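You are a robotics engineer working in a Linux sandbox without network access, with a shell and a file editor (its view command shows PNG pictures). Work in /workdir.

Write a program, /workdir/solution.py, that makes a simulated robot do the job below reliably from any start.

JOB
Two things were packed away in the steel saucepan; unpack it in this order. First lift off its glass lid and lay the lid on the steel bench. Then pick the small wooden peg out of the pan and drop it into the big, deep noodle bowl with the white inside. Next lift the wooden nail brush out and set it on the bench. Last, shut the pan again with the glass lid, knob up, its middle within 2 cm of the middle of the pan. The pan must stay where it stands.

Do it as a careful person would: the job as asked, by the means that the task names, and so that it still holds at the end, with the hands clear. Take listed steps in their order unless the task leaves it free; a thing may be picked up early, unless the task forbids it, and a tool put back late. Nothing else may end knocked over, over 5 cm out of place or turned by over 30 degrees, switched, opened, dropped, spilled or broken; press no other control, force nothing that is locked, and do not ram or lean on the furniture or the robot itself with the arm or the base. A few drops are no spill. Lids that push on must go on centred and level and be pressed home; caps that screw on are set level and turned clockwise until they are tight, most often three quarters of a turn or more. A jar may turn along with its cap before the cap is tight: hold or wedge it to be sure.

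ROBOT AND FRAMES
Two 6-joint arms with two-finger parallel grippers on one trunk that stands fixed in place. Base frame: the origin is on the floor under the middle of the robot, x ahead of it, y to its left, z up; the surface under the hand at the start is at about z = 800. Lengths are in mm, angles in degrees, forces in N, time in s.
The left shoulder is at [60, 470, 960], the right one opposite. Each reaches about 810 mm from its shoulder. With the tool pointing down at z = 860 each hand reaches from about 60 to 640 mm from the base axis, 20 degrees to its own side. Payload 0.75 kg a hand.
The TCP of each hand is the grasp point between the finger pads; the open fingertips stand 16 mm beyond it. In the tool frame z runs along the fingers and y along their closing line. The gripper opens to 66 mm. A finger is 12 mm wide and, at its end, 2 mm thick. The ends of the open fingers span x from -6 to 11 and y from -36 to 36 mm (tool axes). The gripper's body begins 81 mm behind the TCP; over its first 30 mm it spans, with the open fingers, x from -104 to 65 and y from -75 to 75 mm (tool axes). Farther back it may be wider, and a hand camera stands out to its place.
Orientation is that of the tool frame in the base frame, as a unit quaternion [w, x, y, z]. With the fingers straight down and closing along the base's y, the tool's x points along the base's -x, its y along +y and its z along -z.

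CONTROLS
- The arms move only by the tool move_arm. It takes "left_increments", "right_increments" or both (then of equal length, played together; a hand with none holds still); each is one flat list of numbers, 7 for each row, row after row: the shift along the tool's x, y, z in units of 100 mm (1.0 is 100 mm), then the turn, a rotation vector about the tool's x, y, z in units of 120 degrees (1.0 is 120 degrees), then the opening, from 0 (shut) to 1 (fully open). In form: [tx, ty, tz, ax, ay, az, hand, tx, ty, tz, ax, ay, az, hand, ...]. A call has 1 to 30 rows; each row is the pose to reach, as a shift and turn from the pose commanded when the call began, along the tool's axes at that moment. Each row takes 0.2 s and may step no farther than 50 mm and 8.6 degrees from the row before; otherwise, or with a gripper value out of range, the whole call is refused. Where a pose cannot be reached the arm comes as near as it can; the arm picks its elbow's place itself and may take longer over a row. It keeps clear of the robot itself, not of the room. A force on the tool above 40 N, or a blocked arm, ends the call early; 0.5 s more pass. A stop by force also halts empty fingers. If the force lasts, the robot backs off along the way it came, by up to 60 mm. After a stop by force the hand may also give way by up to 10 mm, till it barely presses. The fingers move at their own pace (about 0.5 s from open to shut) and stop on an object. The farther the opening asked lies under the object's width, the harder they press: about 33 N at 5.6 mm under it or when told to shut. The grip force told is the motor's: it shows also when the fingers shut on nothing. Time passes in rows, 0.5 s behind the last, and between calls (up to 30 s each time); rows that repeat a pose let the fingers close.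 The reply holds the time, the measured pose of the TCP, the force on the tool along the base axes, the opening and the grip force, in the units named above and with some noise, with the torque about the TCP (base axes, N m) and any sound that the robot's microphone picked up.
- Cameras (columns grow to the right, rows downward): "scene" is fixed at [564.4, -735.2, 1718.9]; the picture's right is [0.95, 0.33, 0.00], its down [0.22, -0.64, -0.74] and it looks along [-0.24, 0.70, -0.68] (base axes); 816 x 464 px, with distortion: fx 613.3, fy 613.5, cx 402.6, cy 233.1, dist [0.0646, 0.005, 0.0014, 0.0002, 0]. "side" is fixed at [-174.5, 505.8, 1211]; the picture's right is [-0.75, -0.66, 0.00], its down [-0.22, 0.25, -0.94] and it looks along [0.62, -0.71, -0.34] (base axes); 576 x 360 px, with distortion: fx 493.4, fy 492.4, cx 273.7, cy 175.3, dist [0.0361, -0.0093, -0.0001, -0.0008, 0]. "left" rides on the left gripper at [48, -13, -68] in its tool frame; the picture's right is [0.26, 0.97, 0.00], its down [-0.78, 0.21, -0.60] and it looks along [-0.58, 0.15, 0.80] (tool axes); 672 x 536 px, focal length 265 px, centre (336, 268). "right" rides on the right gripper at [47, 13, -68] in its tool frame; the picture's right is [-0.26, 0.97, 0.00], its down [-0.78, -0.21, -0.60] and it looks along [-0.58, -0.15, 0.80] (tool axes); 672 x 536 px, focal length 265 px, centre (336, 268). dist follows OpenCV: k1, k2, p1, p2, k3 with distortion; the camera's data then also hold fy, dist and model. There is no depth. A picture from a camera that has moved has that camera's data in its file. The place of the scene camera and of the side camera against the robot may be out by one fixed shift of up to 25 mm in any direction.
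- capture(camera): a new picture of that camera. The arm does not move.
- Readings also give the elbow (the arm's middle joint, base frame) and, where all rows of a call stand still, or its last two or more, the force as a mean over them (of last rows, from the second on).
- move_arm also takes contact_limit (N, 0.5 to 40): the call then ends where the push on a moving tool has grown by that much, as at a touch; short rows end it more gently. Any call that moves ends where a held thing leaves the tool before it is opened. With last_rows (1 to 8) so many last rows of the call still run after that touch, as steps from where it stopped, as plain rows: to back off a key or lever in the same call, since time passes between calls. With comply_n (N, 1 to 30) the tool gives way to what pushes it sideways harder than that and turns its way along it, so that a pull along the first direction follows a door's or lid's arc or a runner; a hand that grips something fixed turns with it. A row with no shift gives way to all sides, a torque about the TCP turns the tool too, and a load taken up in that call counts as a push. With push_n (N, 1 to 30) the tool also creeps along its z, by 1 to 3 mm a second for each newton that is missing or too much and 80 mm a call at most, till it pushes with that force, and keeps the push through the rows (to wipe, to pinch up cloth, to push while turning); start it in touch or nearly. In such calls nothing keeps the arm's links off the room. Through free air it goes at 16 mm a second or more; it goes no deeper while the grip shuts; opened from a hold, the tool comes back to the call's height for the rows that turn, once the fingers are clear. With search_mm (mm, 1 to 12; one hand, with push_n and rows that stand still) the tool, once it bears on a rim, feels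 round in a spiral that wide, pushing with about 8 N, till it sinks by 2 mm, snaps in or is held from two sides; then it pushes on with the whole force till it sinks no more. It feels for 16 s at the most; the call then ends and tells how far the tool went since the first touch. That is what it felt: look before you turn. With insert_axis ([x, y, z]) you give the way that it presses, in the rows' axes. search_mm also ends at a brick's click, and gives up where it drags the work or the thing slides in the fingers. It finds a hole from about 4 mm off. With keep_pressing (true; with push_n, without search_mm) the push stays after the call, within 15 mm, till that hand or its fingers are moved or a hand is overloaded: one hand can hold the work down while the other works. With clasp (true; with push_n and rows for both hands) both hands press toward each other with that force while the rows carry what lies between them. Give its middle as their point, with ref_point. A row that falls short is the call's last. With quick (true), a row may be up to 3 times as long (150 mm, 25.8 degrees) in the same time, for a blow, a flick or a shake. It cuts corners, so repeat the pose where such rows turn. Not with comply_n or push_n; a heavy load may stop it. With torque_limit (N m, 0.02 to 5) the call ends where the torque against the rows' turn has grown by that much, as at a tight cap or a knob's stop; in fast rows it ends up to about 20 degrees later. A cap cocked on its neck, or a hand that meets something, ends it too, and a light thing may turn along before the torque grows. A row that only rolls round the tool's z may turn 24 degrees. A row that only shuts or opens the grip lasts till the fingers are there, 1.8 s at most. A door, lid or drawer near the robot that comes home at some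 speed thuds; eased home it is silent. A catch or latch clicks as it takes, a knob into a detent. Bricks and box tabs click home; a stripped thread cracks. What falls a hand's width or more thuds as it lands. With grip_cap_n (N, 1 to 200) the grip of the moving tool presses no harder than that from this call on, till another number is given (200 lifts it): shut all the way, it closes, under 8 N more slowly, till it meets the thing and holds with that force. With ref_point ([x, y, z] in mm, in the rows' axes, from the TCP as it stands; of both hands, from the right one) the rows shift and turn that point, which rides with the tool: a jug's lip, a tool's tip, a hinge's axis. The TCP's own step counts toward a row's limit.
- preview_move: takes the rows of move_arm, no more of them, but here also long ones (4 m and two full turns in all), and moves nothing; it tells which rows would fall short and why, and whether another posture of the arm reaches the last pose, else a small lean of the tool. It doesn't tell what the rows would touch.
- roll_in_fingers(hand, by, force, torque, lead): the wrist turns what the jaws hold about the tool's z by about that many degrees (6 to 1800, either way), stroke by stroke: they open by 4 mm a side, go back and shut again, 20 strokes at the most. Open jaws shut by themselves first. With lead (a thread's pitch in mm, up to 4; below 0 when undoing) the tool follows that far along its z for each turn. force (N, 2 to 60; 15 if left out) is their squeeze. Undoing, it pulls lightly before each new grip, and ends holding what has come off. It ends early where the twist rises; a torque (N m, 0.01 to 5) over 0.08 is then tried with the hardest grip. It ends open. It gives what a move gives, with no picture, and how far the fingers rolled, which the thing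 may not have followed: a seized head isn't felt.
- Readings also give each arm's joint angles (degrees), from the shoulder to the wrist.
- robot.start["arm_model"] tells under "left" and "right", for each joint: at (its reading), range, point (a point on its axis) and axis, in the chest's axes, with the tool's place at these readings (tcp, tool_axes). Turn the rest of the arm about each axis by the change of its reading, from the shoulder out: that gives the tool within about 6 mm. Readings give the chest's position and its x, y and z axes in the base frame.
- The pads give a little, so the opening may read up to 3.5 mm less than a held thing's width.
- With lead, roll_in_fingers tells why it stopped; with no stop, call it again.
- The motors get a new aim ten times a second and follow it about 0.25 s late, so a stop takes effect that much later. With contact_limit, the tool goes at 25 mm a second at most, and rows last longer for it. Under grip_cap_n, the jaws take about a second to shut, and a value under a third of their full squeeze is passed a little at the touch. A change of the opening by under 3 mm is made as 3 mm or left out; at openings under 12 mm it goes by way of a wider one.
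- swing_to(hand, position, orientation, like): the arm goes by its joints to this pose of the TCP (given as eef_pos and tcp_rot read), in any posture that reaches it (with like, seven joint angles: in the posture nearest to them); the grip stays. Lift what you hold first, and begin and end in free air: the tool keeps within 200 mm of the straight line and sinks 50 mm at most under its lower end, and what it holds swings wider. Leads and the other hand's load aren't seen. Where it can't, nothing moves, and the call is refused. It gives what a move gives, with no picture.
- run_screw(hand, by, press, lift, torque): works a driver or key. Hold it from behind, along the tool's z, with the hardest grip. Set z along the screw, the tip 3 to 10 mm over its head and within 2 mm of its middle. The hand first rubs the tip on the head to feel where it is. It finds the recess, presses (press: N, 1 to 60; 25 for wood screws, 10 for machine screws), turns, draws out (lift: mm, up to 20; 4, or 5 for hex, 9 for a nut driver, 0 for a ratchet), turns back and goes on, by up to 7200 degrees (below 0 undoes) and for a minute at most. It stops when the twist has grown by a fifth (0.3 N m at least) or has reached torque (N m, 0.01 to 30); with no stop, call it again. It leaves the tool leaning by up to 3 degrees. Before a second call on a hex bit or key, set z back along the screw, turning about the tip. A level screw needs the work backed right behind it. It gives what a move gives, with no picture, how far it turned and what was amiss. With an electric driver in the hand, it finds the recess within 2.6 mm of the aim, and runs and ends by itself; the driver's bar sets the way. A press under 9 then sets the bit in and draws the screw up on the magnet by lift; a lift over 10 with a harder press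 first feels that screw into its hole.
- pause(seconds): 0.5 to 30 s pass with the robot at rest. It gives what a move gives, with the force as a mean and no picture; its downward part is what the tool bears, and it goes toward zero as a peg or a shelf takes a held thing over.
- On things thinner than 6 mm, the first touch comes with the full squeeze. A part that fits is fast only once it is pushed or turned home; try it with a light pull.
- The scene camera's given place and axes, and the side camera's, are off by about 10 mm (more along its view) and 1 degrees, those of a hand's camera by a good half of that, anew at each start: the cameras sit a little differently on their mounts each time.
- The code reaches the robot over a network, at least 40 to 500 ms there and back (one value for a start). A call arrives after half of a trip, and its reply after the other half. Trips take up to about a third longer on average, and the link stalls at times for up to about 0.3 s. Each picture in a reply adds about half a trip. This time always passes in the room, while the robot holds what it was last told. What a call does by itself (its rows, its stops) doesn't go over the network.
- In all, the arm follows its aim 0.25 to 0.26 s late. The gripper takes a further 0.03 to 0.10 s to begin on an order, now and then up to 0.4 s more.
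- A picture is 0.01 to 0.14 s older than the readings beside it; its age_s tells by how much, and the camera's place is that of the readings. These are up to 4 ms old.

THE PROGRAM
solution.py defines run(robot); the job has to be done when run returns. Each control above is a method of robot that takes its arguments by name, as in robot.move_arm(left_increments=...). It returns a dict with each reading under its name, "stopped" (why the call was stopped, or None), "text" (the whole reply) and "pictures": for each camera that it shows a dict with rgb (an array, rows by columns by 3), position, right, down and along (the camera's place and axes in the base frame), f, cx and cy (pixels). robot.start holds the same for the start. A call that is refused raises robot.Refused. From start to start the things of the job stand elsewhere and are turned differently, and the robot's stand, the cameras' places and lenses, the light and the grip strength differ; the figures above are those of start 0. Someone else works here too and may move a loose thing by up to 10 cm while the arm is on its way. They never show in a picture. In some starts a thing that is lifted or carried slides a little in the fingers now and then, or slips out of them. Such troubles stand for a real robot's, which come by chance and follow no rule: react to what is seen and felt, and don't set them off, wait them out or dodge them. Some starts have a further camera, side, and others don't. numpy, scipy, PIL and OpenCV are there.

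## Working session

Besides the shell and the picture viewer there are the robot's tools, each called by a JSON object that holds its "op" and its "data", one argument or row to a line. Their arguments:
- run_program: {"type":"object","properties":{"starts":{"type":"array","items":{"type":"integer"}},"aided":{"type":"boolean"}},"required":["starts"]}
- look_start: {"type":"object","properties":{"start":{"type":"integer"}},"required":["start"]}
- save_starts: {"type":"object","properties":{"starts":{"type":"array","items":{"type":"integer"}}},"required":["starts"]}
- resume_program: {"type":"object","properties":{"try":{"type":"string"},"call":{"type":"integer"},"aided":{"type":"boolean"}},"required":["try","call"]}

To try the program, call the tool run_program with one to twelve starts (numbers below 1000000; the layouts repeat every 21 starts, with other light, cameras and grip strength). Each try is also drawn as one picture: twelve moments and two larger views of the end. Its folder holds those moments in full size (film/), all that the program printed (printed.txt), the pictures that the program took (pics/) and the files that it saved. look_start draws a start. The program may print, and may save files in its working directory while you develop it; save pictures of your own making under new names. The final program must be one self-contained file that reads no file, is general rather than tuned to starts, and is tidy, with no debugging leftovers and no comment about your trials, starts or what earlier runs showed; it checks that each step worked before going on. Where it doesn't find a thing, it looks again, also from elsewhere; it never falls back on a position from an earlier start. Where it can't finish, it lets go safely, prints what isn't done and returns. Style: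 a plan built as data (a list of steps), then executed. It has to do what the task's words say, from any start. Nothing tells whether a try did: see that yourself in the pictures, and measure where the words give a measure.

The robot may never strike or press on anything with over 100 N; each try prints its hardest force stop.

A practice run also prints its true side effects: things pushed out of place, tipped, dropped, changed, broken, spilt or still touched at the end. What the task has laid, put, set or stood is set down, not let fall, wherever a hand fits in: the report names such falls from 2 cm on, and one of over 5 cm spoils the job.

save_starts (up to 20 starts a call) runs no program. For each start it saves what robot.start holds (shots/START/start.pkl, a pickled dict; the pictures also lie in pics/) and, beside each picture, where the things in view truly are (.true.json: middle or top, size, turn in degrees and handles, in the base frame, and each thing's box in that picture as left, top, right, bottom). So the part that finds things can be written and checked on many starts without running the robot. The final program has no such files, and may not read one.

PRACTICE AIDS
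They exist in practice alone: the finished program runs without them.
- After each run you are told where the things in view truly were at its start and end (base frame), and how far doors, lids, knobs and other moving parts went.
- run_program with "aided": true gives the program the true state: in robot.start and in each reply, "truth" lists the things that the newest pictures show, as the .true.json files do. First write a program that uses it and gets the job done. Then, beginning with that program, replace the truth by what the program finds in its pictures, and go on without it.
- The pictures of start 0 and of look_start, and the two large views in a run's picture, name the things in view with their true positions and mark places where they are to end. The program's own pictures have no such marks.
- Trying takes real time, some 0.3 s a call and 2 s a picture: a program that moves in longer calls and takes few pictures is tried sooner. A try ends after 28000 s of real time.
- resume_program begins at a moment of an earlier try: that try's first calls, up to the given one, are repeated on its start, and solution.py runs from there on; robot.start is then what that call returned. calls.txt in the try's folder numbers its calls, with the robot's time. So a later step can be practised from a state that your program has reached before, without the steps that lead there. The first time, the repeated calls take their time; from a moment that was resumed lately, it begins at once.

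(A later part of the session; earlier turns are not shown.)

View /workdir/dev/slip58833.png

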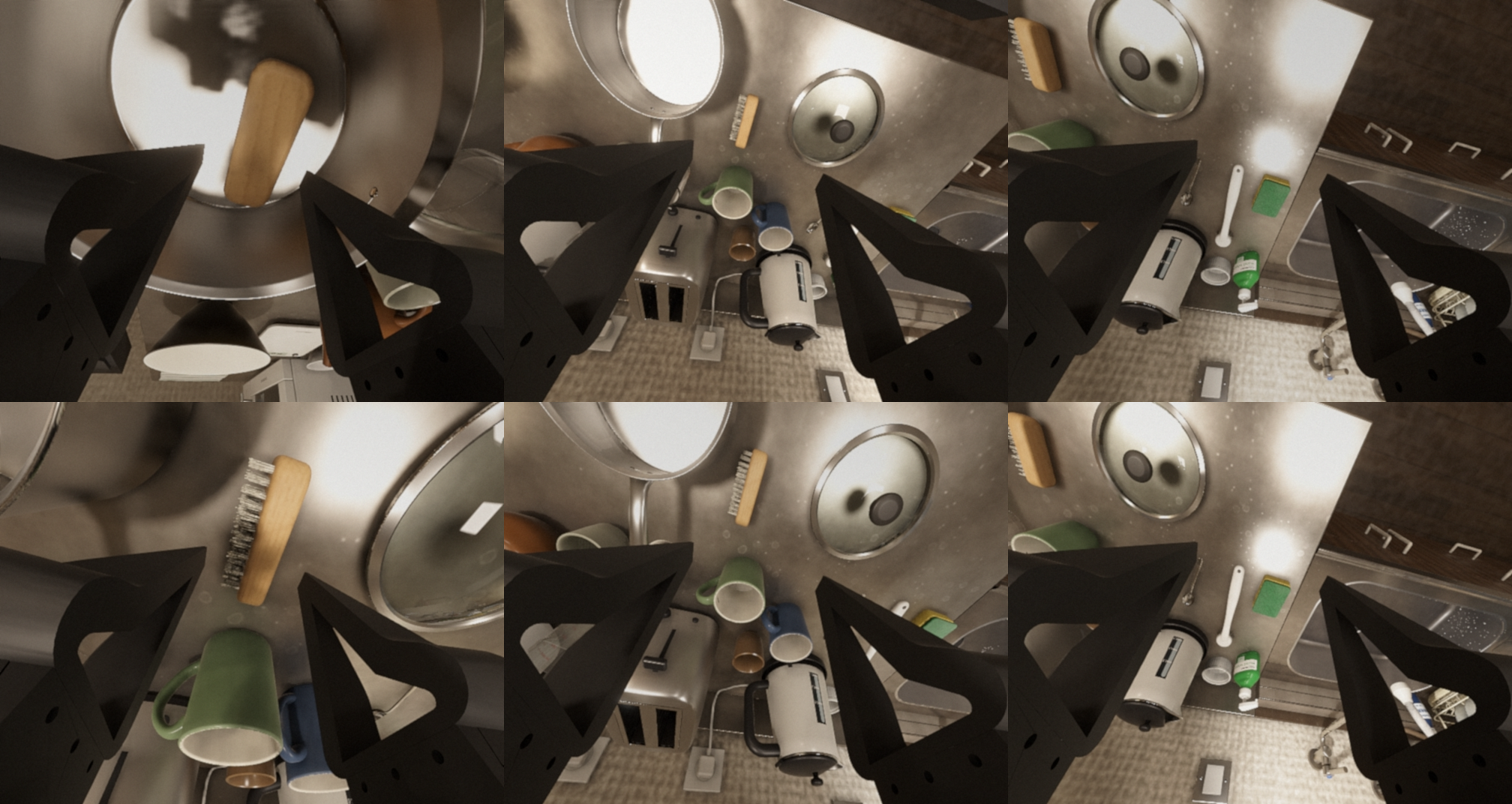

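{"op": "run_program", "data": {
  "starts": [630001,651023,672047,693069,714091,735113,756135,777157,798182,819206,840229,861247],
  "aided": false
}}

```text
start 630001: the program ran to its end; ended at 530 s after 291 calls; force stops 0; side effects: none; picture: runs/040_start630001/film.png
truly, at the start (base frame, mm): saucepan lid middle [323.0, 150.0, 920.0], turned 0.0 degrees; steel bench top [420.0, -50.0, 800.0], turned -90.0 degrees; bag peg middle [300.0, 154.0, 813.0], turned -90.0 degrees; noodle bowl middle [321.0, -244.0, 842.0], turned -98.0 degrees; nail brush middle [351.0, 150.0, 828.0], turned -90.0 degrees; saucepan middle [409.0, 150.0, 858.0], turned 0.0 degrees; bag peg's sprung half middle [305.0, 146.0, 813.0], turned to -0.0 degrees (shut 0.0, open 15.0); teapot lid middle [570.0, -58.0, 903.0], turned 80.0 degrees; handleless tea cup middle [535.0, 65.0, 839.0], turned -90.0 degrees; teapot middle [570.0, -60.0, 847.0], turned 80.0 degrees; tumbler middle [550.0, 150.0, 846.0], turned -90.0 degrees; mug middle [550.0, 275.0, 847.0], turned -70.0 degrees; toaster browning dial middle [647.0, 160.0, 838.0], turned to 100.0 degrees (shut 0.0, open 250.0); toaster cancel button middle [650.0, 220.0, 838.0], slid to -0.0 (shut 0.0, open 2.0)
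truly, at the end (base frame, mm): saucepan lid middle [321.0, 151.0, 920.0], turned 2.0 degrees; steel bench top [420.0, -50.0, 800.0], turned -90.0 degrees; bag peg middle [324.0, -242.0, 820.0], turned 137.0 degrees; noodle bowl middle [321.0, -244.0, 842.0], turned -98.0 degrees; nail brush middle [384.0, 636.0, 817.0], turned 173.0 degrees; saucepan middle [409.0, 150.0, 858.0], turned 0.0 degrees; slice of bread middle [379.0, -580.0, 813.0]; bread plate middle [380.0, -580.0, 808.0], turned -90.0 degrees; bag peg's sprung half middle [314.0, -240.0, 821.0], turned to -0.0 degrees (shut 0.0, open 15.0); mug middle [550.0, 275.0, 847.0], turned -70.0 degrees; mug middle [610.0, 390.0, 847.0], turned -120.0 degrees; microwave door middle [628.0, -654.0, 941.0], turned to 0.0 degrees (shut 0.0, open 100.0)
truly, parts that move: bag peg's sprung half turns from 0 (shut) to 15 (open) degrees: -0 at the start, -0 to -0 on the way, -0 at the end; toaster browning dial turns from 0 (shut) to 250 (open) degrees: 100 at the start, 100 to 100 on the way, 100 at the end; toaster cancel button slides from 0 (shut) to 2 (open) mm: -0 at the start, -0 to -0 on the way, -0 at the end; microwave door turns from 0 (shut) to 100 (open) degrees: 0 at the start, 0 to 0 on the way, 0 at the end; rice cooker heat dial turns from 210 (shut) to 0 (open) degrees: 210 at the start, 210 to 210 on the way, 210 at the end; kitchen scale tare button slides from 0 (shut) to 2 (open) mm: -0 at the start, -0 to -0 on the way, -0 at the end; top bench unit drawer slides from 0 (shut) to 605 (open) mm: 0 at the start, 0 to 0 on the way, 0 at the end; kettle switch turns from 0 (shut) to 14 (open) degrees: 0 at the start, 0 to 0 on the way, 0 at the end
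Done: take the hands out of each other's way
Done: find the pan
Done: find the bowl
Done: lay the lid on the bench
Done: look into the open pan
Done: see how the nail brush lies in it
Done: drop the peg into the bowl
Trying again: stopped in row 4 (left hand): the held thing left the tool; the commanded pose is now the measured one
Done: set the nail brush on the bench
Trying again: the lid is no longer where it was
Done: shut the pan with the lid
Done: leave the pan where it stood
Done: take the hands clear

start 651023: the program ran to its end; ended at 372 s after 185 calls; force stops 0; side effects: none; picture: runs/040_start651023/film.png
truly, at the start (base frame, mm): saucepan lid middle [323.0, 150.0, 920.0], turned 0.0 degrees; steel bench top [420.0, -50.0, 800.0], turned -90.0 degrees; bag peg middle [300.0, 154.0, 813.0], turned -90.0 degrees; noodle bowl middle [328.0, -165.0, 842.0], turned 7.0 degrees; nail brush middle [351.0, 150.0, 828.0], turned -90.0 degrees; saucepan middle [409.0, 150.0, 858.0], turned 0.0 degrees; bag peg's sprung half middle [305.0, 146.0, 813.0], turned to -0.0 degrees (shut 0.0, open 15.0); teapot lid middle [570.0, -58.0, 903.0], turned 80.0 degrees; mug middle [550.0, 275.0, 847.0], turned -70.0 degrees; teapot middle [570.0, -60.0, 847.0], turned 80.0 degrees; handleless tea cup middle [535.0, 65.0, 839.0], turned -90.0 degrees; tumbler middle [550.0, 150.0, 846.0], turned -90.0 degrees; mug middle [610.0, 390.0, 847.0], turned -120.0 degrees; toaster cancel button middle [650.0, 220.0, 838.0], slid to -0.0 (shut 0.0, open 2.0); toaster browning dial middle [647.0, 160.0, 838.0], turned to 100.0 degrees (shut 0.0, open 250.0)
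truly, at the end (base frame, mm): saucepan lid middle [322.0, 150.0, 920.0], turned 8.0 degrees; steel bench top [420.0, -50.0, 800.0], turned -90.0 degrees; bag peg middle [331.0, -167.0, 821.0], turned -157.0 degrees; noodle bowl middle [328.0, -165.0, 842.0], turned 7.0 degrees; nail brush middle [360.0, 649.0, 817.0], turned 45.0 degrees; saucepan middle [409.0, 150.0, 858.0], turned 0.0 degrees; slice of bread middle [379.0, -580.0, 813.0]; bread plate middle [380.0, -580.0, 808.0], turned -90.0 degrees; bag peg's sprung half middle [325.0, -174.0, 822.0], turned to -0.0 degrees (shut 0.0, open 15.0); mug middle [550.0, 275.0, 847.0], turned -70.0 degrees
truly, parts that move: bag peg's sprung half turns from 0 (shut) to 15 (open) degrees: -0 at the start, -0 to -0 on the way, -0 at the end; toaster cancel button slides from 0 (shut) to 2 (open) mm: -0 at the start, -0 to -0 on the way, -0 at the end; toaster browning dial turns from 0 (shut) to 250 (open) degrees: 100 at the start, 100 to 100 on the way, 100 at the end; microwave door turns from 0 (shut) to 100 (open) degrees: 0 at the start, 0 to 0 on the way, 0 at the end; rice cooker heat dial turns from 210 (shut) to 0 (open) degrees: 210 at the start, 210 to 210 on the way, 210 at the end; kitchen scale tare button slides from 0 (shut) to 2 (open) mm: -0 at the start, -0 to -0 on the way, -0 at the end; kettle switch turns from 0 (shut) to 14 (open) degrees: 0 at the start, 0 to 0 on the way, 0 at the end
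Done: take the hands out of each other's way
Done: find the pan
Done: find the bowl
Done: lay the lid on the bench
Done: look into the open pan
Done: see how the nail brush lies in it
Done: drop the peg into the bowl
Done: set the nail brush on the bench
Done: shut the pan with the lid
Done: leave the pan where it stood
Done: take the hands clear

start 672047: the program ran to its end; ended at 337 s after 195 calls; force stops 0; side effects: none; picture: runs/040_start672047/film.png
truly, at the start (base frame, mm): saucepan lid middle [323.0, 200.0, 920.0], turned 0.0 degrees; steel bench top [420.0, 0.0, 800.0], turned -90.0 degrees; bag peg middle [300.0, 204.0, 813.0], turned -90.0 degrees; noodle bowl middle [349.0, -45.0, 842.0], turned -104.0 degrees; nail brush middle [351.0, 200.0, 828.0], turned -90.0 degrees; saucepan middle [409.0, 200.0, 858.0], turned 0.0 degrees; slice of bread middle [379.0, -530.0, 813.0]; bread plate middle [380.0, -530.0, 808.0], turned -90.0 degrees; microwave door middle [628.0, -604.0, 941.0], turned to 0.0 degrees (shut 0.0, open 100.0); kitchen scale tare button middle [630.0, -366.0, 819.0], slid to -0.0 (shut 0.0, open 2.0); bag peg's sprung half middle [305.0, 196.0, 813.0], turned to -0.0 degrees (shut 0.0, open 15.0); kitchen scale middle [575.0, -280.0, 809.0], turned 0.0 degrees; dish cloth middle [392.0, -772.0, 801.0], its own corners [[265.0, -642.0, 802.0], [261.0, -889.0, 801.0], [510.0, -896.0, 801.0], [515.0, -649.0, 802.0]], 100% lying open; kitchen timer middle [800.0, -500.0, 1087.0], turned -90.0 degrees; dial middle [800.0, -500.0, 1118.0], turned to 0.0 degrees (shut 0.0, open 355.0); small bowl middle [730.0, -360.0, 821.0], turned -65.0 degrees
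truly, at the end (base frame, mm): saucepan lid middle [323.0, 199.0, 920.0], turned 0.0 degrees; steel bench top [420.0, 0.0, 800.0], turned -90.0 degrees; bag peg middle [355.0, -46.0, 819.0], turned -146.0 degrees; noodle bowl middle [349.0, -45.0, 842.0], turned -103.0 degrees; nail brush middle [374.0, 694.0, 817.0], turned 48.0 degrees; saucepan middle [409.0, 200.0, 858.0], turned 0.0 degrees; slice of bread middle [379.0, -530.0, 813.0]; bread plate middle [380.0, -530.0, 808.0], turned -90.0 degrees; mug middle [550.0, 325.0, 847.0], turned -70.0 degrees; microwave door middle [628.0, -604.0, 941.0], turned to 0.0 degrees (shut 0.0, open 100.0); dish cloth middle [392.0, -772.0, 801.0], its own corners [[265.0, -642.0, 802.0], [261.0, -889.0, 801.0], [510.0, -896.0, 801.0], [515.0, -649.0, 802.0]], 100% lying open; mug middle [610.0, 440.0, 847.0], turned -120.0 degrees
truly, parts that move: microwave door turns from 0 (shut) to 100 (open) degrees: 0 at the start, 0 to 0 on the way, 0 at the end; kitchen scale tare button slides from 0 (shut) to 2 (open) mm: -0 at the start, -0 to -0 on the way, -0 at the end; bag peg's sprung half turns from 0 (shut) to 15 (open) degrees: -0 at the start, -0 to -0 on the way, -0 at the end; dial turns from 0 (shut) to 355 (open) degrees: 0 at the start, 0 to 0 on the way, 0 at the end; toaster browning dial turns from 0 (shut) to 250 (open) degrees: 100 at the start, 100 to 100 on the way, 100 at the end; toaster cancel button slides from 0 (shut) to 2 (open) mm: -0 at the start, -0 to -0 on the way, -0 at the end; rice cooker heat dial turns from 210 (shut) to 0 (open) degrees: 210 at the start, 210 to 210 on the way, 210 at the end; kettle switch turns from 0 (shut) to 14 (open) degrees: 0 at the start, 0 to 0 on the way,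 0 at the end
Done: take the hands out of each other's way
Done: find the pan
Done: find the bowl
Done: lay the lid on the bench
Done: look into the open pan
Done: see how the nail brush lies in it
Done: drop the peg into the bowl
Done: set the nail brush on the bench
Done: shut the pan with the lid
Done: leave the pan where it stood
Done: take the hands clear

start 693069: the program ran to its end; ended at 444 s after 246 calls; force stops 0; side effects: none; picture: runs/040_start693069/film.png
truly, at the start (base frame, mm): saucepan lid middle [373.0, 150.0, 920.0], turned 0.0 degrees; steel bench top [470.0, -50.0, 800.0], turned -90.0 degrees; bag peg middle [350.0, 154.0, 813.0], turned -90.0 degrees; noodle bowl middle [401.0, -217.0, 842.0], turned 104.0 degrees; nail brush middle [401.0, 150.0, 828.0], turned -90.0 degrees; saucepan middle [459.0, 150.0, 858.0], turned 0.0 degrees; bag peg's sprung half middle [355.0, 146.0, 813.0], turned to -0.0 degrees (shut 0.0, open 15.0); mug middle [600.0, 275.0, 847.0], turned -70.0 degrees; tumbler middle [600.0, 150.0, 846.0], turned -90.0 degrees; teapot lid middle [620.0, -58.0, 903.0], turned 80.0 degrees; handleless tea cup middle [585.0, 65.0, 839.0], turned -90.0 degrees; teapot middle [620.0, -60.0, 847.0], turned 80.0 degrees; toaster cancel button middle [700.0, 220.0, 838.0], slid to -0.0 (shut 0.0, open 2.0); mug middle [660.0, 390.0, 847.0], turned -120.0 degrees; toaster browning dial middle [697.0, 160.0, 838.0], turned to 100.0 degrees (shut 0.0, open 250.0)
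truly, at the end (base frame, mm): saucepan lid middle [372.0, 150.0, 920.0], turned 1.0 degrees; steel bench top [470.0, -50.0, 800.0], turned -90.0 degrees; bag peg middle [400.0, -222.0, 821.0], turned 132.0 degrees; noodle bowl middle [401.0, -217.0, 842.0], turned 104.0 degrees; nail brush middle [421.0, 634.0, 817.0], turned 47.0 degrees; saucepan middle [459.0, 150.0, 858.0], turned 0.0 degrees; slice of bread middle [429.0, -580.0, 813.0]; bread plate middle [430.0, -580.0, 808.0], turned -90.0 degrees; bag peg's sprung half middle [391.0, -219.0, 822.0], turned to -0.0 degrees (shut 0.0, open 15.0)
truly, parts that move: bag peg's sprung half turns from 0 (shut) to 15 (open) degrees: -0 at the start, -0 to -0 on the way, -0 at the end; toaster cancel button slides from 0 (shut) to 2 (open) mm: -0 at the start, -0 to -0 on the way, -0 at the end; toaster browning dial turns from 0 (shut) to 250 (open) degrees: 100 at the start, 100 to 100 on the way, 100 at the end; rice cooker heat dial turns from 210 (shut) to 0 (open) degrees: 210 at the start, 210 to 210 on the way, 210 at the end; kitchen scale tare button slides from 0 (shut) to 2 (open) mm: -0 at the start, -0 to -0 on the way, -0 at the end; top bench unit drawer slides from 0 (shut) to 605 (open) mm: 0 at the start, 0 to 0 on the way, 0 at the end; kettle switch turns from 0 (shut) to 14 (open) degrees: 0 at the start, 0 to 0 on the way, 0 at the end; left bench cupboard door turns from 0 (shut) to 108 (open) degrees: 0 at the start, 0 to 0 on the way, 0 at the end
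Done: take the hands out of each other's way
Done: find the pan
Done: find the bowl
Done: lay the lid on the bench
Done: look into the open pan
Done: see how the nail brush lies in it
Done: drop the peg into the bowl
Done: set the nail brush on the bench
Done: shut the pan with the lid
Done: leave the pan where it stood
Done: take the hands clear

start 714091: the program ran to its end; ended at 350 s after 200 calls; force stops 0; side effects: none; picture: runs/040_start714091/film.png
truly, at the start (base frame, mm): saucepan lid middle [323.0, 150.0, 920.0], turned 0.0 degrees; steel bench top [420.0, -50.0, 800.0], turned -90.0 degrees; bag peg middle [300.0, 154.0, 813.0], turned -90.0 degrees; noodle bowl middle [328.0, -125.0, 842.0], turned -117.0 degrees; nail brush middle [351.0, 150.0, 828.0], turned -90.0 degrees; saucepan middle [409.0, 150.0, 858.0], turned 0.0 degrees; bag peg's sprung half middle [305.0, 146.0, 813.0], turned to -0.0 degrees (shut 0.0, open 15.0); teapot lid middle [570.0, -58.0, 903.0], turned 80.0 degrees; teapot middle [570.0, -60.0, 847.0], turned 80.0 degrees; tumbler middle [550.0, 150.0, 846.0], turned -90.0 degrees; handleless tea cup middle [535.0, 65.0, 839.0], turned -90.0 degrees; mug middle [550.0, 275.0, 847.0], turned -70.0 degrees; toaster browning dial middle [647.0, 160.0, 838.0], turned to 100.0 degrees (shut 0.0, open 250.0); toaster cancel button middle [650.0, 220.0, 838.0], slid to -0.0 (shut 0.0, open 2.0)
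truly, at the end (base frame, mm): saucepan lid middle [322.0, 149.0, 920.0], turned 4.0 degrees; steel bench top [420.0, -50.0, 800.0], turned -90.0 degrees; bag peg middle [333.0, -127.0, 819.0], turned -157.0 degrees; noodle bowl middle [328.0, -125.0, 842.0], turned -117.0 degrees; nail brush middle [367.0, 643.0, 817.0], turned 42.0 degrees; saucepan middle [409.0, 150.0, 858.0], turned 0.0 degrees; slice of bread middle [379.0, -580.0, 813.0]; bread plate middle [380.0, -580.0, 808.0], turned -90.0 degrees; mug middle [550.0, 275.0, 847.0], turned -70.0 degrees; bag peg's sprung half middle [327.0, -135.0, 820.0], turned to -0.0 degrees (shut 0.0, open 15.0); mug middle [610.0, 390.0, 847.0], turned -120.0 degrees
truly, parts that move: bag peg's sprung half turns from 0 (shut) to 15 (open) degrees: -0 at the start, -0 to -0 on the way, -0 at the end; toaster browning dial turns from 0 (shut) to 250 (open) degrees: 100 at the start, 100 to 100 on the way, 100 at the end; toaster cancel button slides from 0 (shut) to 2 (open) mm: -0 at the start, -0 to -0 on the way, -0 at the end; microwave door turns from 0 (shut) to 100 (open) degrees: 0 at the start, 0 to 0 on the way, 0 at the end; rice cooker heat dial turns from 210 (shut) to 0 (open) degrees: 210 at the start, 210 to 210 on the way, 210 at the end; kettle switch turns from 0 (shut) to 14 (open) degrees: 0 at the start, 0 to 0 on the way, 0 at the end
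Done: take the hands out of each other's way
Done: find the pan
Done: find the bowl
Done: lay the lid on the bench
Done: look into the open pan
Done: see how the nail brush lies in it
Done: drop the peg into the bowl
Done: set the nail brush on the bench
Done: shut the pan with the lid
Done: leave the pan where it stood
Done: take the hands clear

start 735113: the program ran to its end; ended at 507 s after 242 calls; force stops 0; side effects: none; picture: runs/040_start735113/film.png
truly, at the start (base frame, mm): saucepan lid middle [423.0, 150.0, 920.0], turned 0.0 degrees; steel bench top [520.0, -50.0, 800.0], turned -90.0 degrees; bag peg middle [400.0, 154.0, 813.0], turned -90.0 degrees; noodle bowl middle [423.0, -330.0, 842.0], turned -104.0 degrees; nail brush middle [451.0, 150.0, 828.0], turned -90.0 degrees; saucepan middle [509.0, 150.0, 858.0], turned 0.0 degrees; bag peg's sprung half middle [405.0, 146.0, 813.0], turned to -0.0 degrees (shut 0.0, open 15.0); tumbler middle [650.0, 150.0, 846.0], turned -90.0 degrees; mug middle [650.0, 275.0, 847.0], turned -70.0 degrees; handleless tea cup middle [635.0, 65.0, 839.0], turned -90.0 degrees; teapot lid middle [670.0, -58.0, 903.0], turned 80.0 degrees
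truly, at the end (base frame, mm): saucepan lid middle [423.0, 149.0, 920.0], turned 0.0 degrees; steel bench top [520.0, -50.0, 800.0], turned -90.0 degrees; bag peg middle [425.0, -335.0, 821.0], turned 116.0 degrees; noodle bowl middle [423.0, -330.0, 842.0], turned -104.0 degrees; nail brush middle [481.0, 622.0, 817.0], turned 1.0 degrees; saucepan middle [509.0, 150.0, 858.0], turned 0.0 degrees; bag peg's sprung half middle [417.0, -330.0, 821.0], turned to -0.0 degrees (shut 0.0, open 15.0); slice of bread middle [479.0, -581.0, 813.0]; bread plate middle [480.0, -580.0, 808.0], turned -90.0 degrees
truly, parts that move: bag peg's sprung half turns from 0 (shut) to 15 (open) degrees: -0 at the start, -0 to -0 on the way, -0 at the end; toaster browning dial turns from 0 (shut) to 250 (open) degrees: 100 at the start, 100 to 100 on the way, 100 at the end; toaster cancel button slides from 0 (shut) to 2 (open) mm: -0 at the start, -0 to -0 on the way, -0 at the end; kitchen scale tare button slides from 0 (shut) to 2 (open) mm: -0 at the start, -0 to -0 on the way, -0 at the end; rice cooker heat dial turns from 210 (shut) to 0 (open) degrees: 210 at the start, 210 to 210 on the way, 210 at the end; microwave door turns from 0 (shut) to 100 (open) degrees: 0 at the start, 0 to 0 on the way, 0 at the end; top bench unit drawer slides from 0 (shut) to 605 (open) mm: 0 at the start, 0 to 0 on the way, 0 at the end; second bench unit drawer slides from 0 (shut) to 605 (open) mm: 0 at the start, 0 to 0 on the way, 0 at the end
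Done: take the hands out of each other's way
Done: find the pan
Done: find the bowl
Done: lay the lid on the bench
Done: look into the open pan
Done: see how the nail brush lies in it
Done: drop the peg into the bowl
Done: set the nail brush on the bench
Done: shut the pan with the lid
Done: leave the pan where it stood
Done: take the hands clear

start 756135: the program ran to its end; ended at 345 s after 191 calls; force stops 0; side effects: none; picture: runs/040_start756135/film.png
truly, at the start (base frame, mm): saucepan lid middle [323.0, 150.0, 920.0], turned 0.0 degrees; steel bench top [420.0, -50.0, 800.0], turned -90.0 degrees; bag peg middle [300.0, 154.0, 813.0], turned -90.0 degrees; noodle bowl middle [350.0, -212.0, 842.0], turned 92.0 degrees; nail brush middle [351.0, 150.0, 828.0], turned -90.0 degrees; saucepan middle [409.0, 150.0, 858.0], turned 0.0 degrees; bag peg's sprung half middle [305.0, 146.0, 813.0], turned to -0.0 degrees (shut 0.0, open 15.0); mug middle [550.0, 275.0, 847.0], turned -70.0 degrees; tumbler middle [550.0, 150.0, 846.0], turned -90.0 degrees; teapot lid middle [570.0, -58.0, 903.0], turned 80.0 degrees; handleless tea cup middle [535.0, 65.0, 839.0], turned -90.0 degrees; teapot middle [570.0, -60.0, 847.0], turned 80.0 degrees; toaster cancel button middle [650.0, 220.0, 838.0], slid to -0.0 (shut 0.0, open 2.0); mug middle [610.0, 390.0, 847.0], turned -120.0 degrees; toaster browning dial middle [647.0, 160.0, 838.0], turned to 100.0 degrees (shut 0.0, open 250.0); toaster lever middle [756.0, 190.0, 926.0], slid to -0.0 (shut 0.0, open 76.0)
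truly, at the end (base frame, mm): saucepan lid middle [321.0, 148.0, 920.0], turned 5.0 degrees; steel bench top [420.0, -50.0, 800.0], turned -90.0 degrees; bag peg middle [356.0, -214.0, 819.0], turned -155.0 degrees; noodle bowl middle [350.0, -212.0, 842.0], turned 92.0 degrees; nail brush middle [358.0, 647.0, 817.0], turned 40.0 degrees; saucepan middle [408.0, 149.0, 858.0], turned 0.0 degrees; slice of bread middle [379.0, -580.0, 813.0]; bread plate middle [380.0, -580.0, 808.0], turned -90.0 degrees; bag peg's sprung half middle [351.0, -222.0, 820.0], turned to -0.0 degrees (shut 0.0, open 15.0); mug middle [550.0, 275.0, 847.0], turned -70.0 degrees
truly, parts that move: bag peg's sprung half turns from 0 (shut) to 15 (open) degrees: -0 at the start, -0 to -0 on the way, -0 at the end; toaster cancel button slides from 0 (shut) to 2 (open) mm: -0 at the start, -0 to -0 on the way, -0 at the end; toaster browning dial turns from 0 (shut) to 250 (open) degrees: 100 at the start, 100 to 100 on the way, 100 at the end; toaster lever slides from 0 (shut) to 76 (open) mm: -0 at the start, -0 to -0 on the way, -0 at the end; microwave door turns from 0 (shut) to 100 (open) degrees: 0 at the start, 0 to 0 on the way, 0 at the end; rice cooker heat dial turns from 210 (shut) to 0 (open) degrees: 210 at the start, 210 to 210 on the way, 210 at the end; kitchen scale tare button slides from 0 (shut) to 2 (open) mm: -0 at the start, -0 to -0 on the way, -0 at the end; top bench unit drawer slides from 0 (shut) to 605 (open) mm: 0 at the start, 0 to 0 on the way, 0 at the end
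Done: take the hands out of each other's way
Done: find the pan
Done: find the bowl
Done: lay the lid on the bench
Done: look into the open pan
Done: see how the nail brush lies in it
Done: drop the peg into the bowl
Done: set the nail brush on the bench
Done: shut the pan with the lid
Done: leave the pan where it stood
Done: take the hands clear

start 777157: the program ran to its end; ended at 547 s after 296 calls; force stops 0; side effects: none; picture: runs/040_start777157/film.png
truly, at the start (base frame, mm): saucepan lid middle [323.0, 150.0, 920.0], turned 0.0 degrees; steel bench top [420.0, -50.0, 800.0], turned -90.0 degrees; bag peg middle [300.0, 154.0, 813.0], turned -90.0 degrees; noodle bowl middle [313.0, -244.0, 842.0], turned -10.0 degrees; nail brush middle [351.0, 150.0, 828.0], turned -90.0 degrees; saucepan middle [409.0, 150.0, 858.0], turned 0.0 degrees; bag peg's sprung half middle [305.0, 146.0, 813.0], turned to -0.0 degrees (shut 0.0, open 15.0); teapot lid middle [570.0, -58.0, 903.0], turned 80.0 degrees; handleless tea cup middle [535.0, 65.0, 839.0], turned -90.0 degrees; teapot middle [570.0, -60.0, 847.0], turned 80.0 degrees; tumbler middle [550.0, 150.0, 846.0], turned -90.0 degrees; mug middle [550.0, 275.0, 847.0], turned -70.0 degrees; toaster browning dial middle [647.0, 160.0, 838.0], turned to 100.0 degrees (shut 0.0, open 250.0); toaster cancel button middle [650.0, 220.0, 838.0], slid to -0.0 (shut 0.0, open 2.0)
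truly, at the end (base frame, mm): saucepan lid middle [322.0, 148.0, 920.0], turned 0.0 degrees; steel bench top [420.0, -50.0, 800.0], turned -90.0 degrees; bag peg middle [317.0, -247.0, 821.0], turned 131.0 degrees; noodle bowl middle [313.0, -244.0, 842.0], turned -10.0 degrees; nail brush middle [383.0, 621.0, 817.0], turned 51.0 degrees; saucepan middle [409.0, 150.0, 858.0], turned 0.0 degrees; slice of bread middle [379.0, -580.0, 813.0]; bread plate middle [380.0, -580.0, 808.0], turned -90.0 degrees; bag peg's sprung half middle [308.0, -244.0, 820.0], turned to -0.0 degrees (shut 0.0, open 15.0); mug middle [550.0, 275.0, 847.0], turned -70.0 degrees; mug middle [610.0, 390.0, 847.0], turned -120.0 degrees; microwave door middle [628.0, -654.0, 941.0], turned to 0.0 degrees (shut 0.0, open 100.0)
truly, parts that move: bag peg's sprung half turns from 0 (shut) to 15 (open) degrees: -0 at the start, -0 to -0 on the way, -0 at the end; toaster browning dial turns from 0 (shut) to 250 (open) degrees: 100 at the start, 100 to 100 on the way, 100 at the end; toaster cancel button slides from 0 (shut) to 2 (open) mm: -0 at the start, -0 to -0 on the way, -0 at the end; microwave door turns from 0 (shut) to 100 (open) degrees: 0 at the start, 0 to 0 on the way, 0 at the end; rice cooker heat dial turns from 210 (shut) to 0 (open) degrees: 210 at the start, 210 to 210 on the way, 210 at the end; kitchen scale tare button slides from 0 (shut) to 2 (open) mm: -0 at the start, -0 to -0 on the way, -0 at the end; kettle switch turns from 0 (shut) to 14 (open) degrees: 0 at the start, 0 to 0 on the way, 0 at the end; kettle lid turns from 0 (shut) to 82 (open) degrees: -0 at the start, -0 to -0 on the way, -0 at the end
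Done: take the hands out of each other's way
Done: find the pan
Done: find the bowl
Done: lay the lid on the bench
Done: look into the open pan
Done: see how the nail brush lies in it
Done: drop the peg into the bowl
Trying again: stopped in row 18 (left hand): the held thing left the tool; the commanded pose is now the measured one
Trying again: stopped in row 9 (left hand): the held thing left the tool; the commanded pose is now the measured one
Done: set the nail brush on the bench
Done: shut the pan with the lid
Done: leave the pan where it stood
Done: take the hands clear

start 798182: the program ran to its end; ended at 579 s after 307 calls; force stops 0; side effects: none; picture: runs/040_start798182/film.png
truly, at the start (base frame, mm): saucepan lid middle [323.0, 200.0, 920.0], turned 0.0 degrees; steel bench top [420.0, 0.0, 800.0], turned -90.0 degrees; bag peg middle [300.0, 204.0, 813.0], turned -90.0 degrees; noodle bowl middle [308.0, -267.0, 842.0], turned 101.0 degrees; nail brush middle [351.0, 200.0, 828.0], turned -90.0 degrees; saucepan middle [409.0, 200.0, 858.0], turned 0.0 degrees; bag peg's sprung half middle [305.0, 196.0, 813.0], turned to -0.0 degrees (shut 0.0, open 15.0); teapot lid middle [570.0, -8.0, 903.0], turned 80.0 degrees; mug middle [550.0, 325.0, 847.0], turned -70.0 degrees; tumbler middle [550.0, 200.0, 846.0], turned -90.0 degrees; handleless tea cup middle [535.0, 115.0, 839.0], turned -90.0 degrees; teapot middle [570.0, -10.0, 847.0], turned 80.0 degrees; toaster browning dial middle [647.0, 210.0, 838.0], turned to 100.0 degrees (shut 0.0, open 250.0); toaster cancel button middle [650.0, 270.0, 838.0], slid to -0.0 (shut 0.0, open 2.0); mug middle [610.0, 440.0, 847.0], turned -120.0 degrees
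truly, at the end (base frame, mm): saucepan lid middle [322.0, 201.0, 920.0], turned -5.0 degrees; steel bench top [420.0, 0.0, 800.0], turned -90.0 degrees; bag peg middle [306.0, -271.0, 819.0], turned 124.0 degrees; noodle bowl middle [308.0, -267.0, 842.0], turned 101.0 degrees; nail brush middle [392.0, 692.0, 817.0], turned 48.0 degrees; saucepan middle [409.0, 200.0, 858.0], turned 0.0 degrees; slice of bread middle [379.0, -530.0, 813.0]; bread plate middle [380.0, -530.0, 808.0], turned -90.0 degrees; bag peg's sprung half middle [297.0, -267.0, 820.0], turned to -0.0 degrees (shut 0.0, open 15.0); mug middle [550.0, 325.0, 847.0], turned -70.0 degrees; microwave door middle [628.0, -604.0, 941.0], turned to 0.0 degrees (shut 0.0, open 100.0); mug middle [610.0, 440.0, 847.0], turned -120.0 degrees; dish cloth middle [392.0, -772.0, 801.0], its own corners [[265.0, -642.0, 802.0], [261.0, -889.0, 801.0], [510.0, -896.0, 801.0], [515.0, -649.0, 802.0]], 100% lying open
truly, parts that move: bag peg's sprung half turns from 0 (shut) to 15 (open) degrees: -0 at the start, -0 to -0 on the way, -0 at the end; toaster browning dial turns from 0 (shut) to 250 (open) degrees: 100 at the start, 100 to 100 on the way, 100 at the end; toaster cancel button slides from 0 (shut) to 2 (open) mm: -0 at the start, -0 to -0 on the way, -0 at the end; microwave door turns from 0 (shut) to 100 (open) degrees: 0 at the start, 0 to 0 on the way, 0 at the end; rice cooker heat dial turns from 210 (shut) to 0 (open) degrees: 210 at the start, 210 to 210 on the way, 210 at the end; kitchen scale tare button slides from 0 (shut) to 2 (open) mm: -0 at the start, -0 to -0 on the way, -0 at the end; kettle switch turns from 0 (shut) to 14 (open) degrees: 0 at the start, 0 to 0 on the way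, 0 at the end; toaster lever slides from 0 (shut) to 76 (open) mm: -0 at the start, -0 to -0 on the way, -0 at the end
Done: take the hands out of each other's way
Done: find the pan
Done: find the bowl
Done: lay the lid on the bench
Done: look into the open pan
Done: see how the nail brush lies in it
Done: drop the peg into the bowl
Done: set the nail brush on the bench
Trying again: stopped in row 11 (left hand): the held thing left the tool; the commanded pose is now the measured one
Trying again: stopped in row 7 (left hand): the held thing left the tool; the commanded pose is now the measured one
Trying again: stopped in row 8 (left hand): the held thing left the tool; the commanded pose is now the measured one
Done: shut the pan with the lid
Done: leave the pan where it stood
Done: take the hands clear

start 819206: the program ran to its end; ended at 382 s after 190 calls; force stops 0; side effects: none; picture: runs/040_start819206/film.png
truly, at the start (base frame, mm): saucepan lid middle [373.0, 200.0, 920.0], turned 0.0 degrees; steel bench top [470.0, 0.0, 800.0], turned -90.0 degrees; bag peg middle [350.0, 204.0, 813.0], turned -90.0 degrees; noodle bowl middle [363.0, -110.0, 842.0], turned -165.0 degrees; nail brush middle [401.0, 200.0, 828.0], turned -90.0 degrees; saucepan middle [459.0, 200.0, 858.0], turned 0.0 degrees; bag peg's sprung half middle [355.0, 196.0, 813.0], turned to -0.0 degrees (shut 0.0, open 15.0); teapot lid middle [620.0, -8.0, 903.0], turned 80.0 degrees; teapot middle [620.0, -10.0, 847.0], turned 80.0 degrees; handleless tea cup middle [585.0, 115.0, 839.0], turned -90.0 degrees
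truly, at the end (base frame, mm): saucepan lid middle [372.0, 201.0, 920.0], turned 1.0 degrees; steel bench top [470.0, 0.0, 800.0], turned -90.0 degrees; bag peg middle [369.0, -111.0, 820.0], turned -151.0 degrees; noodle bowl middle [363.0, -110.0, 842.0], turned -165.0 degrees; nail brush middle [428.0, 692.0, 817.0], turned 45.0 degrees; saucepan middle [459.0, 200.0, 858.0], turned 0.0 degrees; slice of bread middle [429.0, -531.0, 813.0]; bread plate middle [430.0, -530.0, 808.0], turned -90.0 degrees; mug middle [600.0, 325.0, 847.0], turned -70.0 degrees
truly, parts that move: bag peg's sprung half turns from 0 (shut) to 15 (open) degrees: -0 at the start, -0 to -0 on the way, -0 at the end; toaster browning dial turns from 0 (shut) to 250 (open) degrees: 100 at the start, 100 to 100 on the way, 100 at the end; toaster cancel button slides from 0 (shut) to 2 (open) mm: -0 at the start, -0 to -0 on the way, -0 at the end; rice cooker heat dial turns from 210 (shut) to 0 (open) degrees: 210 at the start, 210 to 210 on the way, 210 at the end; top bench unit drawer slides from 0 (shut) to 605 (open) mm: 0 at the start, 0 to 0 on the way, 0 at the end; kettle switch turns from 0 (shut) to 14 (open) degrees: 0 at the start, 0 to 0 on the way, 0 at the end; kitchen scale tare button slides from 0 (shut) to 2 (open) mm: -0 at the start, -0 to -0 on the way, -0 at the end; soap dispenser pump slides from 0 (shut) to 13 (open) mm: -0 at the start, -0 to -0 on the way, -0 at the end
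Done: take the hands out of each other's way
Done: find the pan
Done: find the bowl
Done: lay the lid on the bench
Done: look into the open pan
Done: see how the nail brush lies in it
Done: drop the peg into the bowl
Done: set the nail brush on the bench
Done: shut the pan with the lid
Done: leave the pan where it stood
Done: take the hands clear

start 840229: the program ran to its end; ended at 397 s after 182 calls; force stops 0; side effects: none; picture: runs/040_start840229/film.png
truly, at the start (base frame, mm): saucepan lid middle [323.0, 100.0, 920.0], turned 0.0 degrees; steel bench top [420.0, -100.0, 800.0], turned -90.0 degrees; bag peg middle [300.0, 104.0, 813.0], turned -90.0 degrees; noodle bowl middle [348.0, -209.0, 842.0], turned 156.0 degrees; nail brush middle [351.0, 100.0, 828.0], turned -90.0 degrees; saucepan middle [409.0, 100.0, 858.0], turned 0.0 degrees; bag peg's sprung half middle [305.0, 96.0, 813.0], turned to -0.0 degrees (shut 0.0, open 15.0); teapot lid middle [570.0, -108.0, 903.0], turned 80.0 degrees; teapot middle [570.0, -110.0, 847.0], turned 80.0 degrees; handleless tea cup middle [535.0, 15.0, 839.0], turned -90.0 degrees; tumbler middle [550.0, 100.0, 846.0], turned -90.0 degrees; mug middle [550.0, 225.0, 847.0], turned -70.0 degrees
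truly, at the end (base frame, mm): saucepan lid middle [322.0, 100.0, 920.0], turned 1.0 degrees; steel bench top [420.0, -100.0, 800.0], turned -90.0 degrees; bag peg middle [352.0, -213.0, 819.0], turned -174.0 degrees; noodle bowl middle [348.0, -209.0, 842.0], turned 156.0 degrees; nail brush middle [382.0, 580.0, 817.0], turned -3.0 degrees; saucepan middle [409.0, 100.0, 858.0], turned 0.0 degrees; slice of bread middle [379.0, -630.0, 813.0]; bread plate middle [380.0, -630.0, 808.0], turned -90.0 degrees; bag peg's sprung half middle [344.0, -218.0, 820.0], turned to -0.0 degrees (shut 0.0, open 15.0); kitchen scale middle [575.0, -380.0, 809.0], turned 0.0 degrees
truly, parts that move: bag peg's sprung half turns from 0 (shut) to 15 (open) degrees: -0 at the start, -0 to -0 on the way, -0 at the end; toaster cancel button slides from 0 (shut) to 2 (open) mm: -0 at the start, -0 to -0 on the way, -0 at the end; toaster browning dial turns from 0 (shut) to 250 (open) degrees: 100 at the start, 100 to 100 on the way, 100 at the end; rice cooker heat dial turns from 210 (shut) to 0 (open) degrees: 210 at the start, 210 to 210 on the way, 210 at the end; kitchen scale tare button slides from 0 (shut) to 2 (open) mm: -0 at the start, -0 to -0 on the way, -0 at the end; kettle switch turns from 0 (shut) to 14 (open) degrees: 0 at the start, 0 to 0 on the way, 0 at the end; second bench unit drawer slides from 0 (shut) to 605 (open) mm: 0 at the start, 0 to 0 on the way, 0 at the end; soap dispenser pump slides from 0 (shut) to 13 (open) mm: -0 at the start, -0 to -0 on the way, -0 at the end
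Done: take the hands out of each other's way
Done: find the pan
Done: find the bowl
Done: lay the lid on the bench
Done: look into the open pan
Done: see how the nail brush lies in it
Done: drop the peg into the bowl
Done: set the nail brush on the bench
Done: shut the pan with the lid
Done: leave the pan where it stood
Done: take the hands clear

start 861247: the program ran to its end; ended at 338 s after 182 calls; force stops 0; side effects: none; picture: runs/040_start861247/film.png
truly, at the start (base frame, mm): saucepan lid middle [323.0, 200.0, 920.0], turned 0.0 degrees; steel bench top [420.0, 0.0, 800.0], turned -90.0 degrees; bag peg middle [300.0, 204.0, 813.0], turned -90.0 degrees; noodle bowl middle [366.0, -20.0, 842.0], turned 1.0 degrees; nail brush middle [351.0, 200.0, 828.0], turned -90.0 degrees; saucepan middle [409.0, 200.0, 858.0], turned 0.0 degrees; bag peg's sprung half middle [305.0, 196.0, 813.0], turned to -0.0 degrees (shut 0.0, open 15.0); teapot lid middle [570.0, -8.0, 903.0], turned 80.0 degrees; teapot middle [570.0, -10.0, 847.0], turned 80.0 degrees; handleless tea cup middle [535.0, 115.0, 839.0], turned -90.0 degrees; mug middle [550.0, 325.0, 847.0], turned -70.0 degrees; tumbler middle [550.0, 200.0, 846.0], turned -90.0 degrees; toaster cancel button middle [650.0, 270.0, 838.0], slid to -0.0 (shut 0.0, open 2.0); toaster browning dial middle [647.0, 210.0, 838.0], turned to 100.0 degrees (shut 0.0, open 250.0)
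truly, at the end (base frame, mm): saucepan lid middle [323.0, 200.0, 920.0], turned 2.0 degrees; steel bench top [420.0, 0.0, 800.0], turned -90.0 degrees; bag peg middle [370.0, -19.0, 821.0], turned -152.0 degrees; noodle bowl middle [366.0, -20.0, 842.0], turned 1.0 degrees; nail brush middle [378.0, 691.0, 817.0], turned 40.0 degrees; saucepan middle [409.0, 200.0, 858.0], turned 0.0 degrees; slice of bread middle [379.0, -530.0, 813.0]; bread plate middle [380.0, -530.0, 808.0], turned -90.0 degrees; mug middle [550.0, 325.0, 847.0], turned -70.0 degrees; microwave door middle [628.0, -604.0, 941.0], turned to 0.0 degrees (shut 0.0, open 100.0); dish cloth middle [392.0, -772.0, 801.0], its own corners [[265.0, -642.0, 802.0], [261.0, -889.0, 801.0], [510.0, -896.0, 801.0], [515.0, -649.0, 802.0]], 100% lying open; mug middle [610.0, 440.0, 847.0], turned -120.0 degrees
truly, parts that move: bag peg's sprung half turns from 0 (shut) to 15 (open) degrees: -0 at the start, -0 to -0 on the way, -0 at the end; toaster cancel button slides from 0 (shut) to 2 (open) mm: -0 at the start, -0 to -0 on the way, -0 at the end; toaster browning dial turns from 0 (shut) to 250 (open) degrees: 100 at the start, 100 to 100 on the way, 100 at the end; microwave door turns from 0 (shut) to 100 (open) degrees: 0 at the start, 0 to 0 on the way, 0 at the end; rice cooker heat dial turns from 210 (shut) to 0 (open) degrees: 210 at the start, 210 to 210 on the way, 210 at the end; kitchen scale tare button slides from 0 (shut) to 2 (open) mm: -0 at the start, -0 to -0 on the way, -0 at the end; kettle switch turns from 0 (shut) to 14 (open) degrees: 0 at the start, 0 to 0 on the way, 0 at the end
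Done: take the hands out of each other's way
Done: find the pan
Done: find the bowl
Done: lay the lid on the bench
Done: look into the open pan
Done: see how the nail brush lies in it
Done: drop the peg into the bowl
Done: set the nail brush on the bench
Done: shut the pan with the lid
Done: leave the pan where it stood
Done: take the hands clear
```

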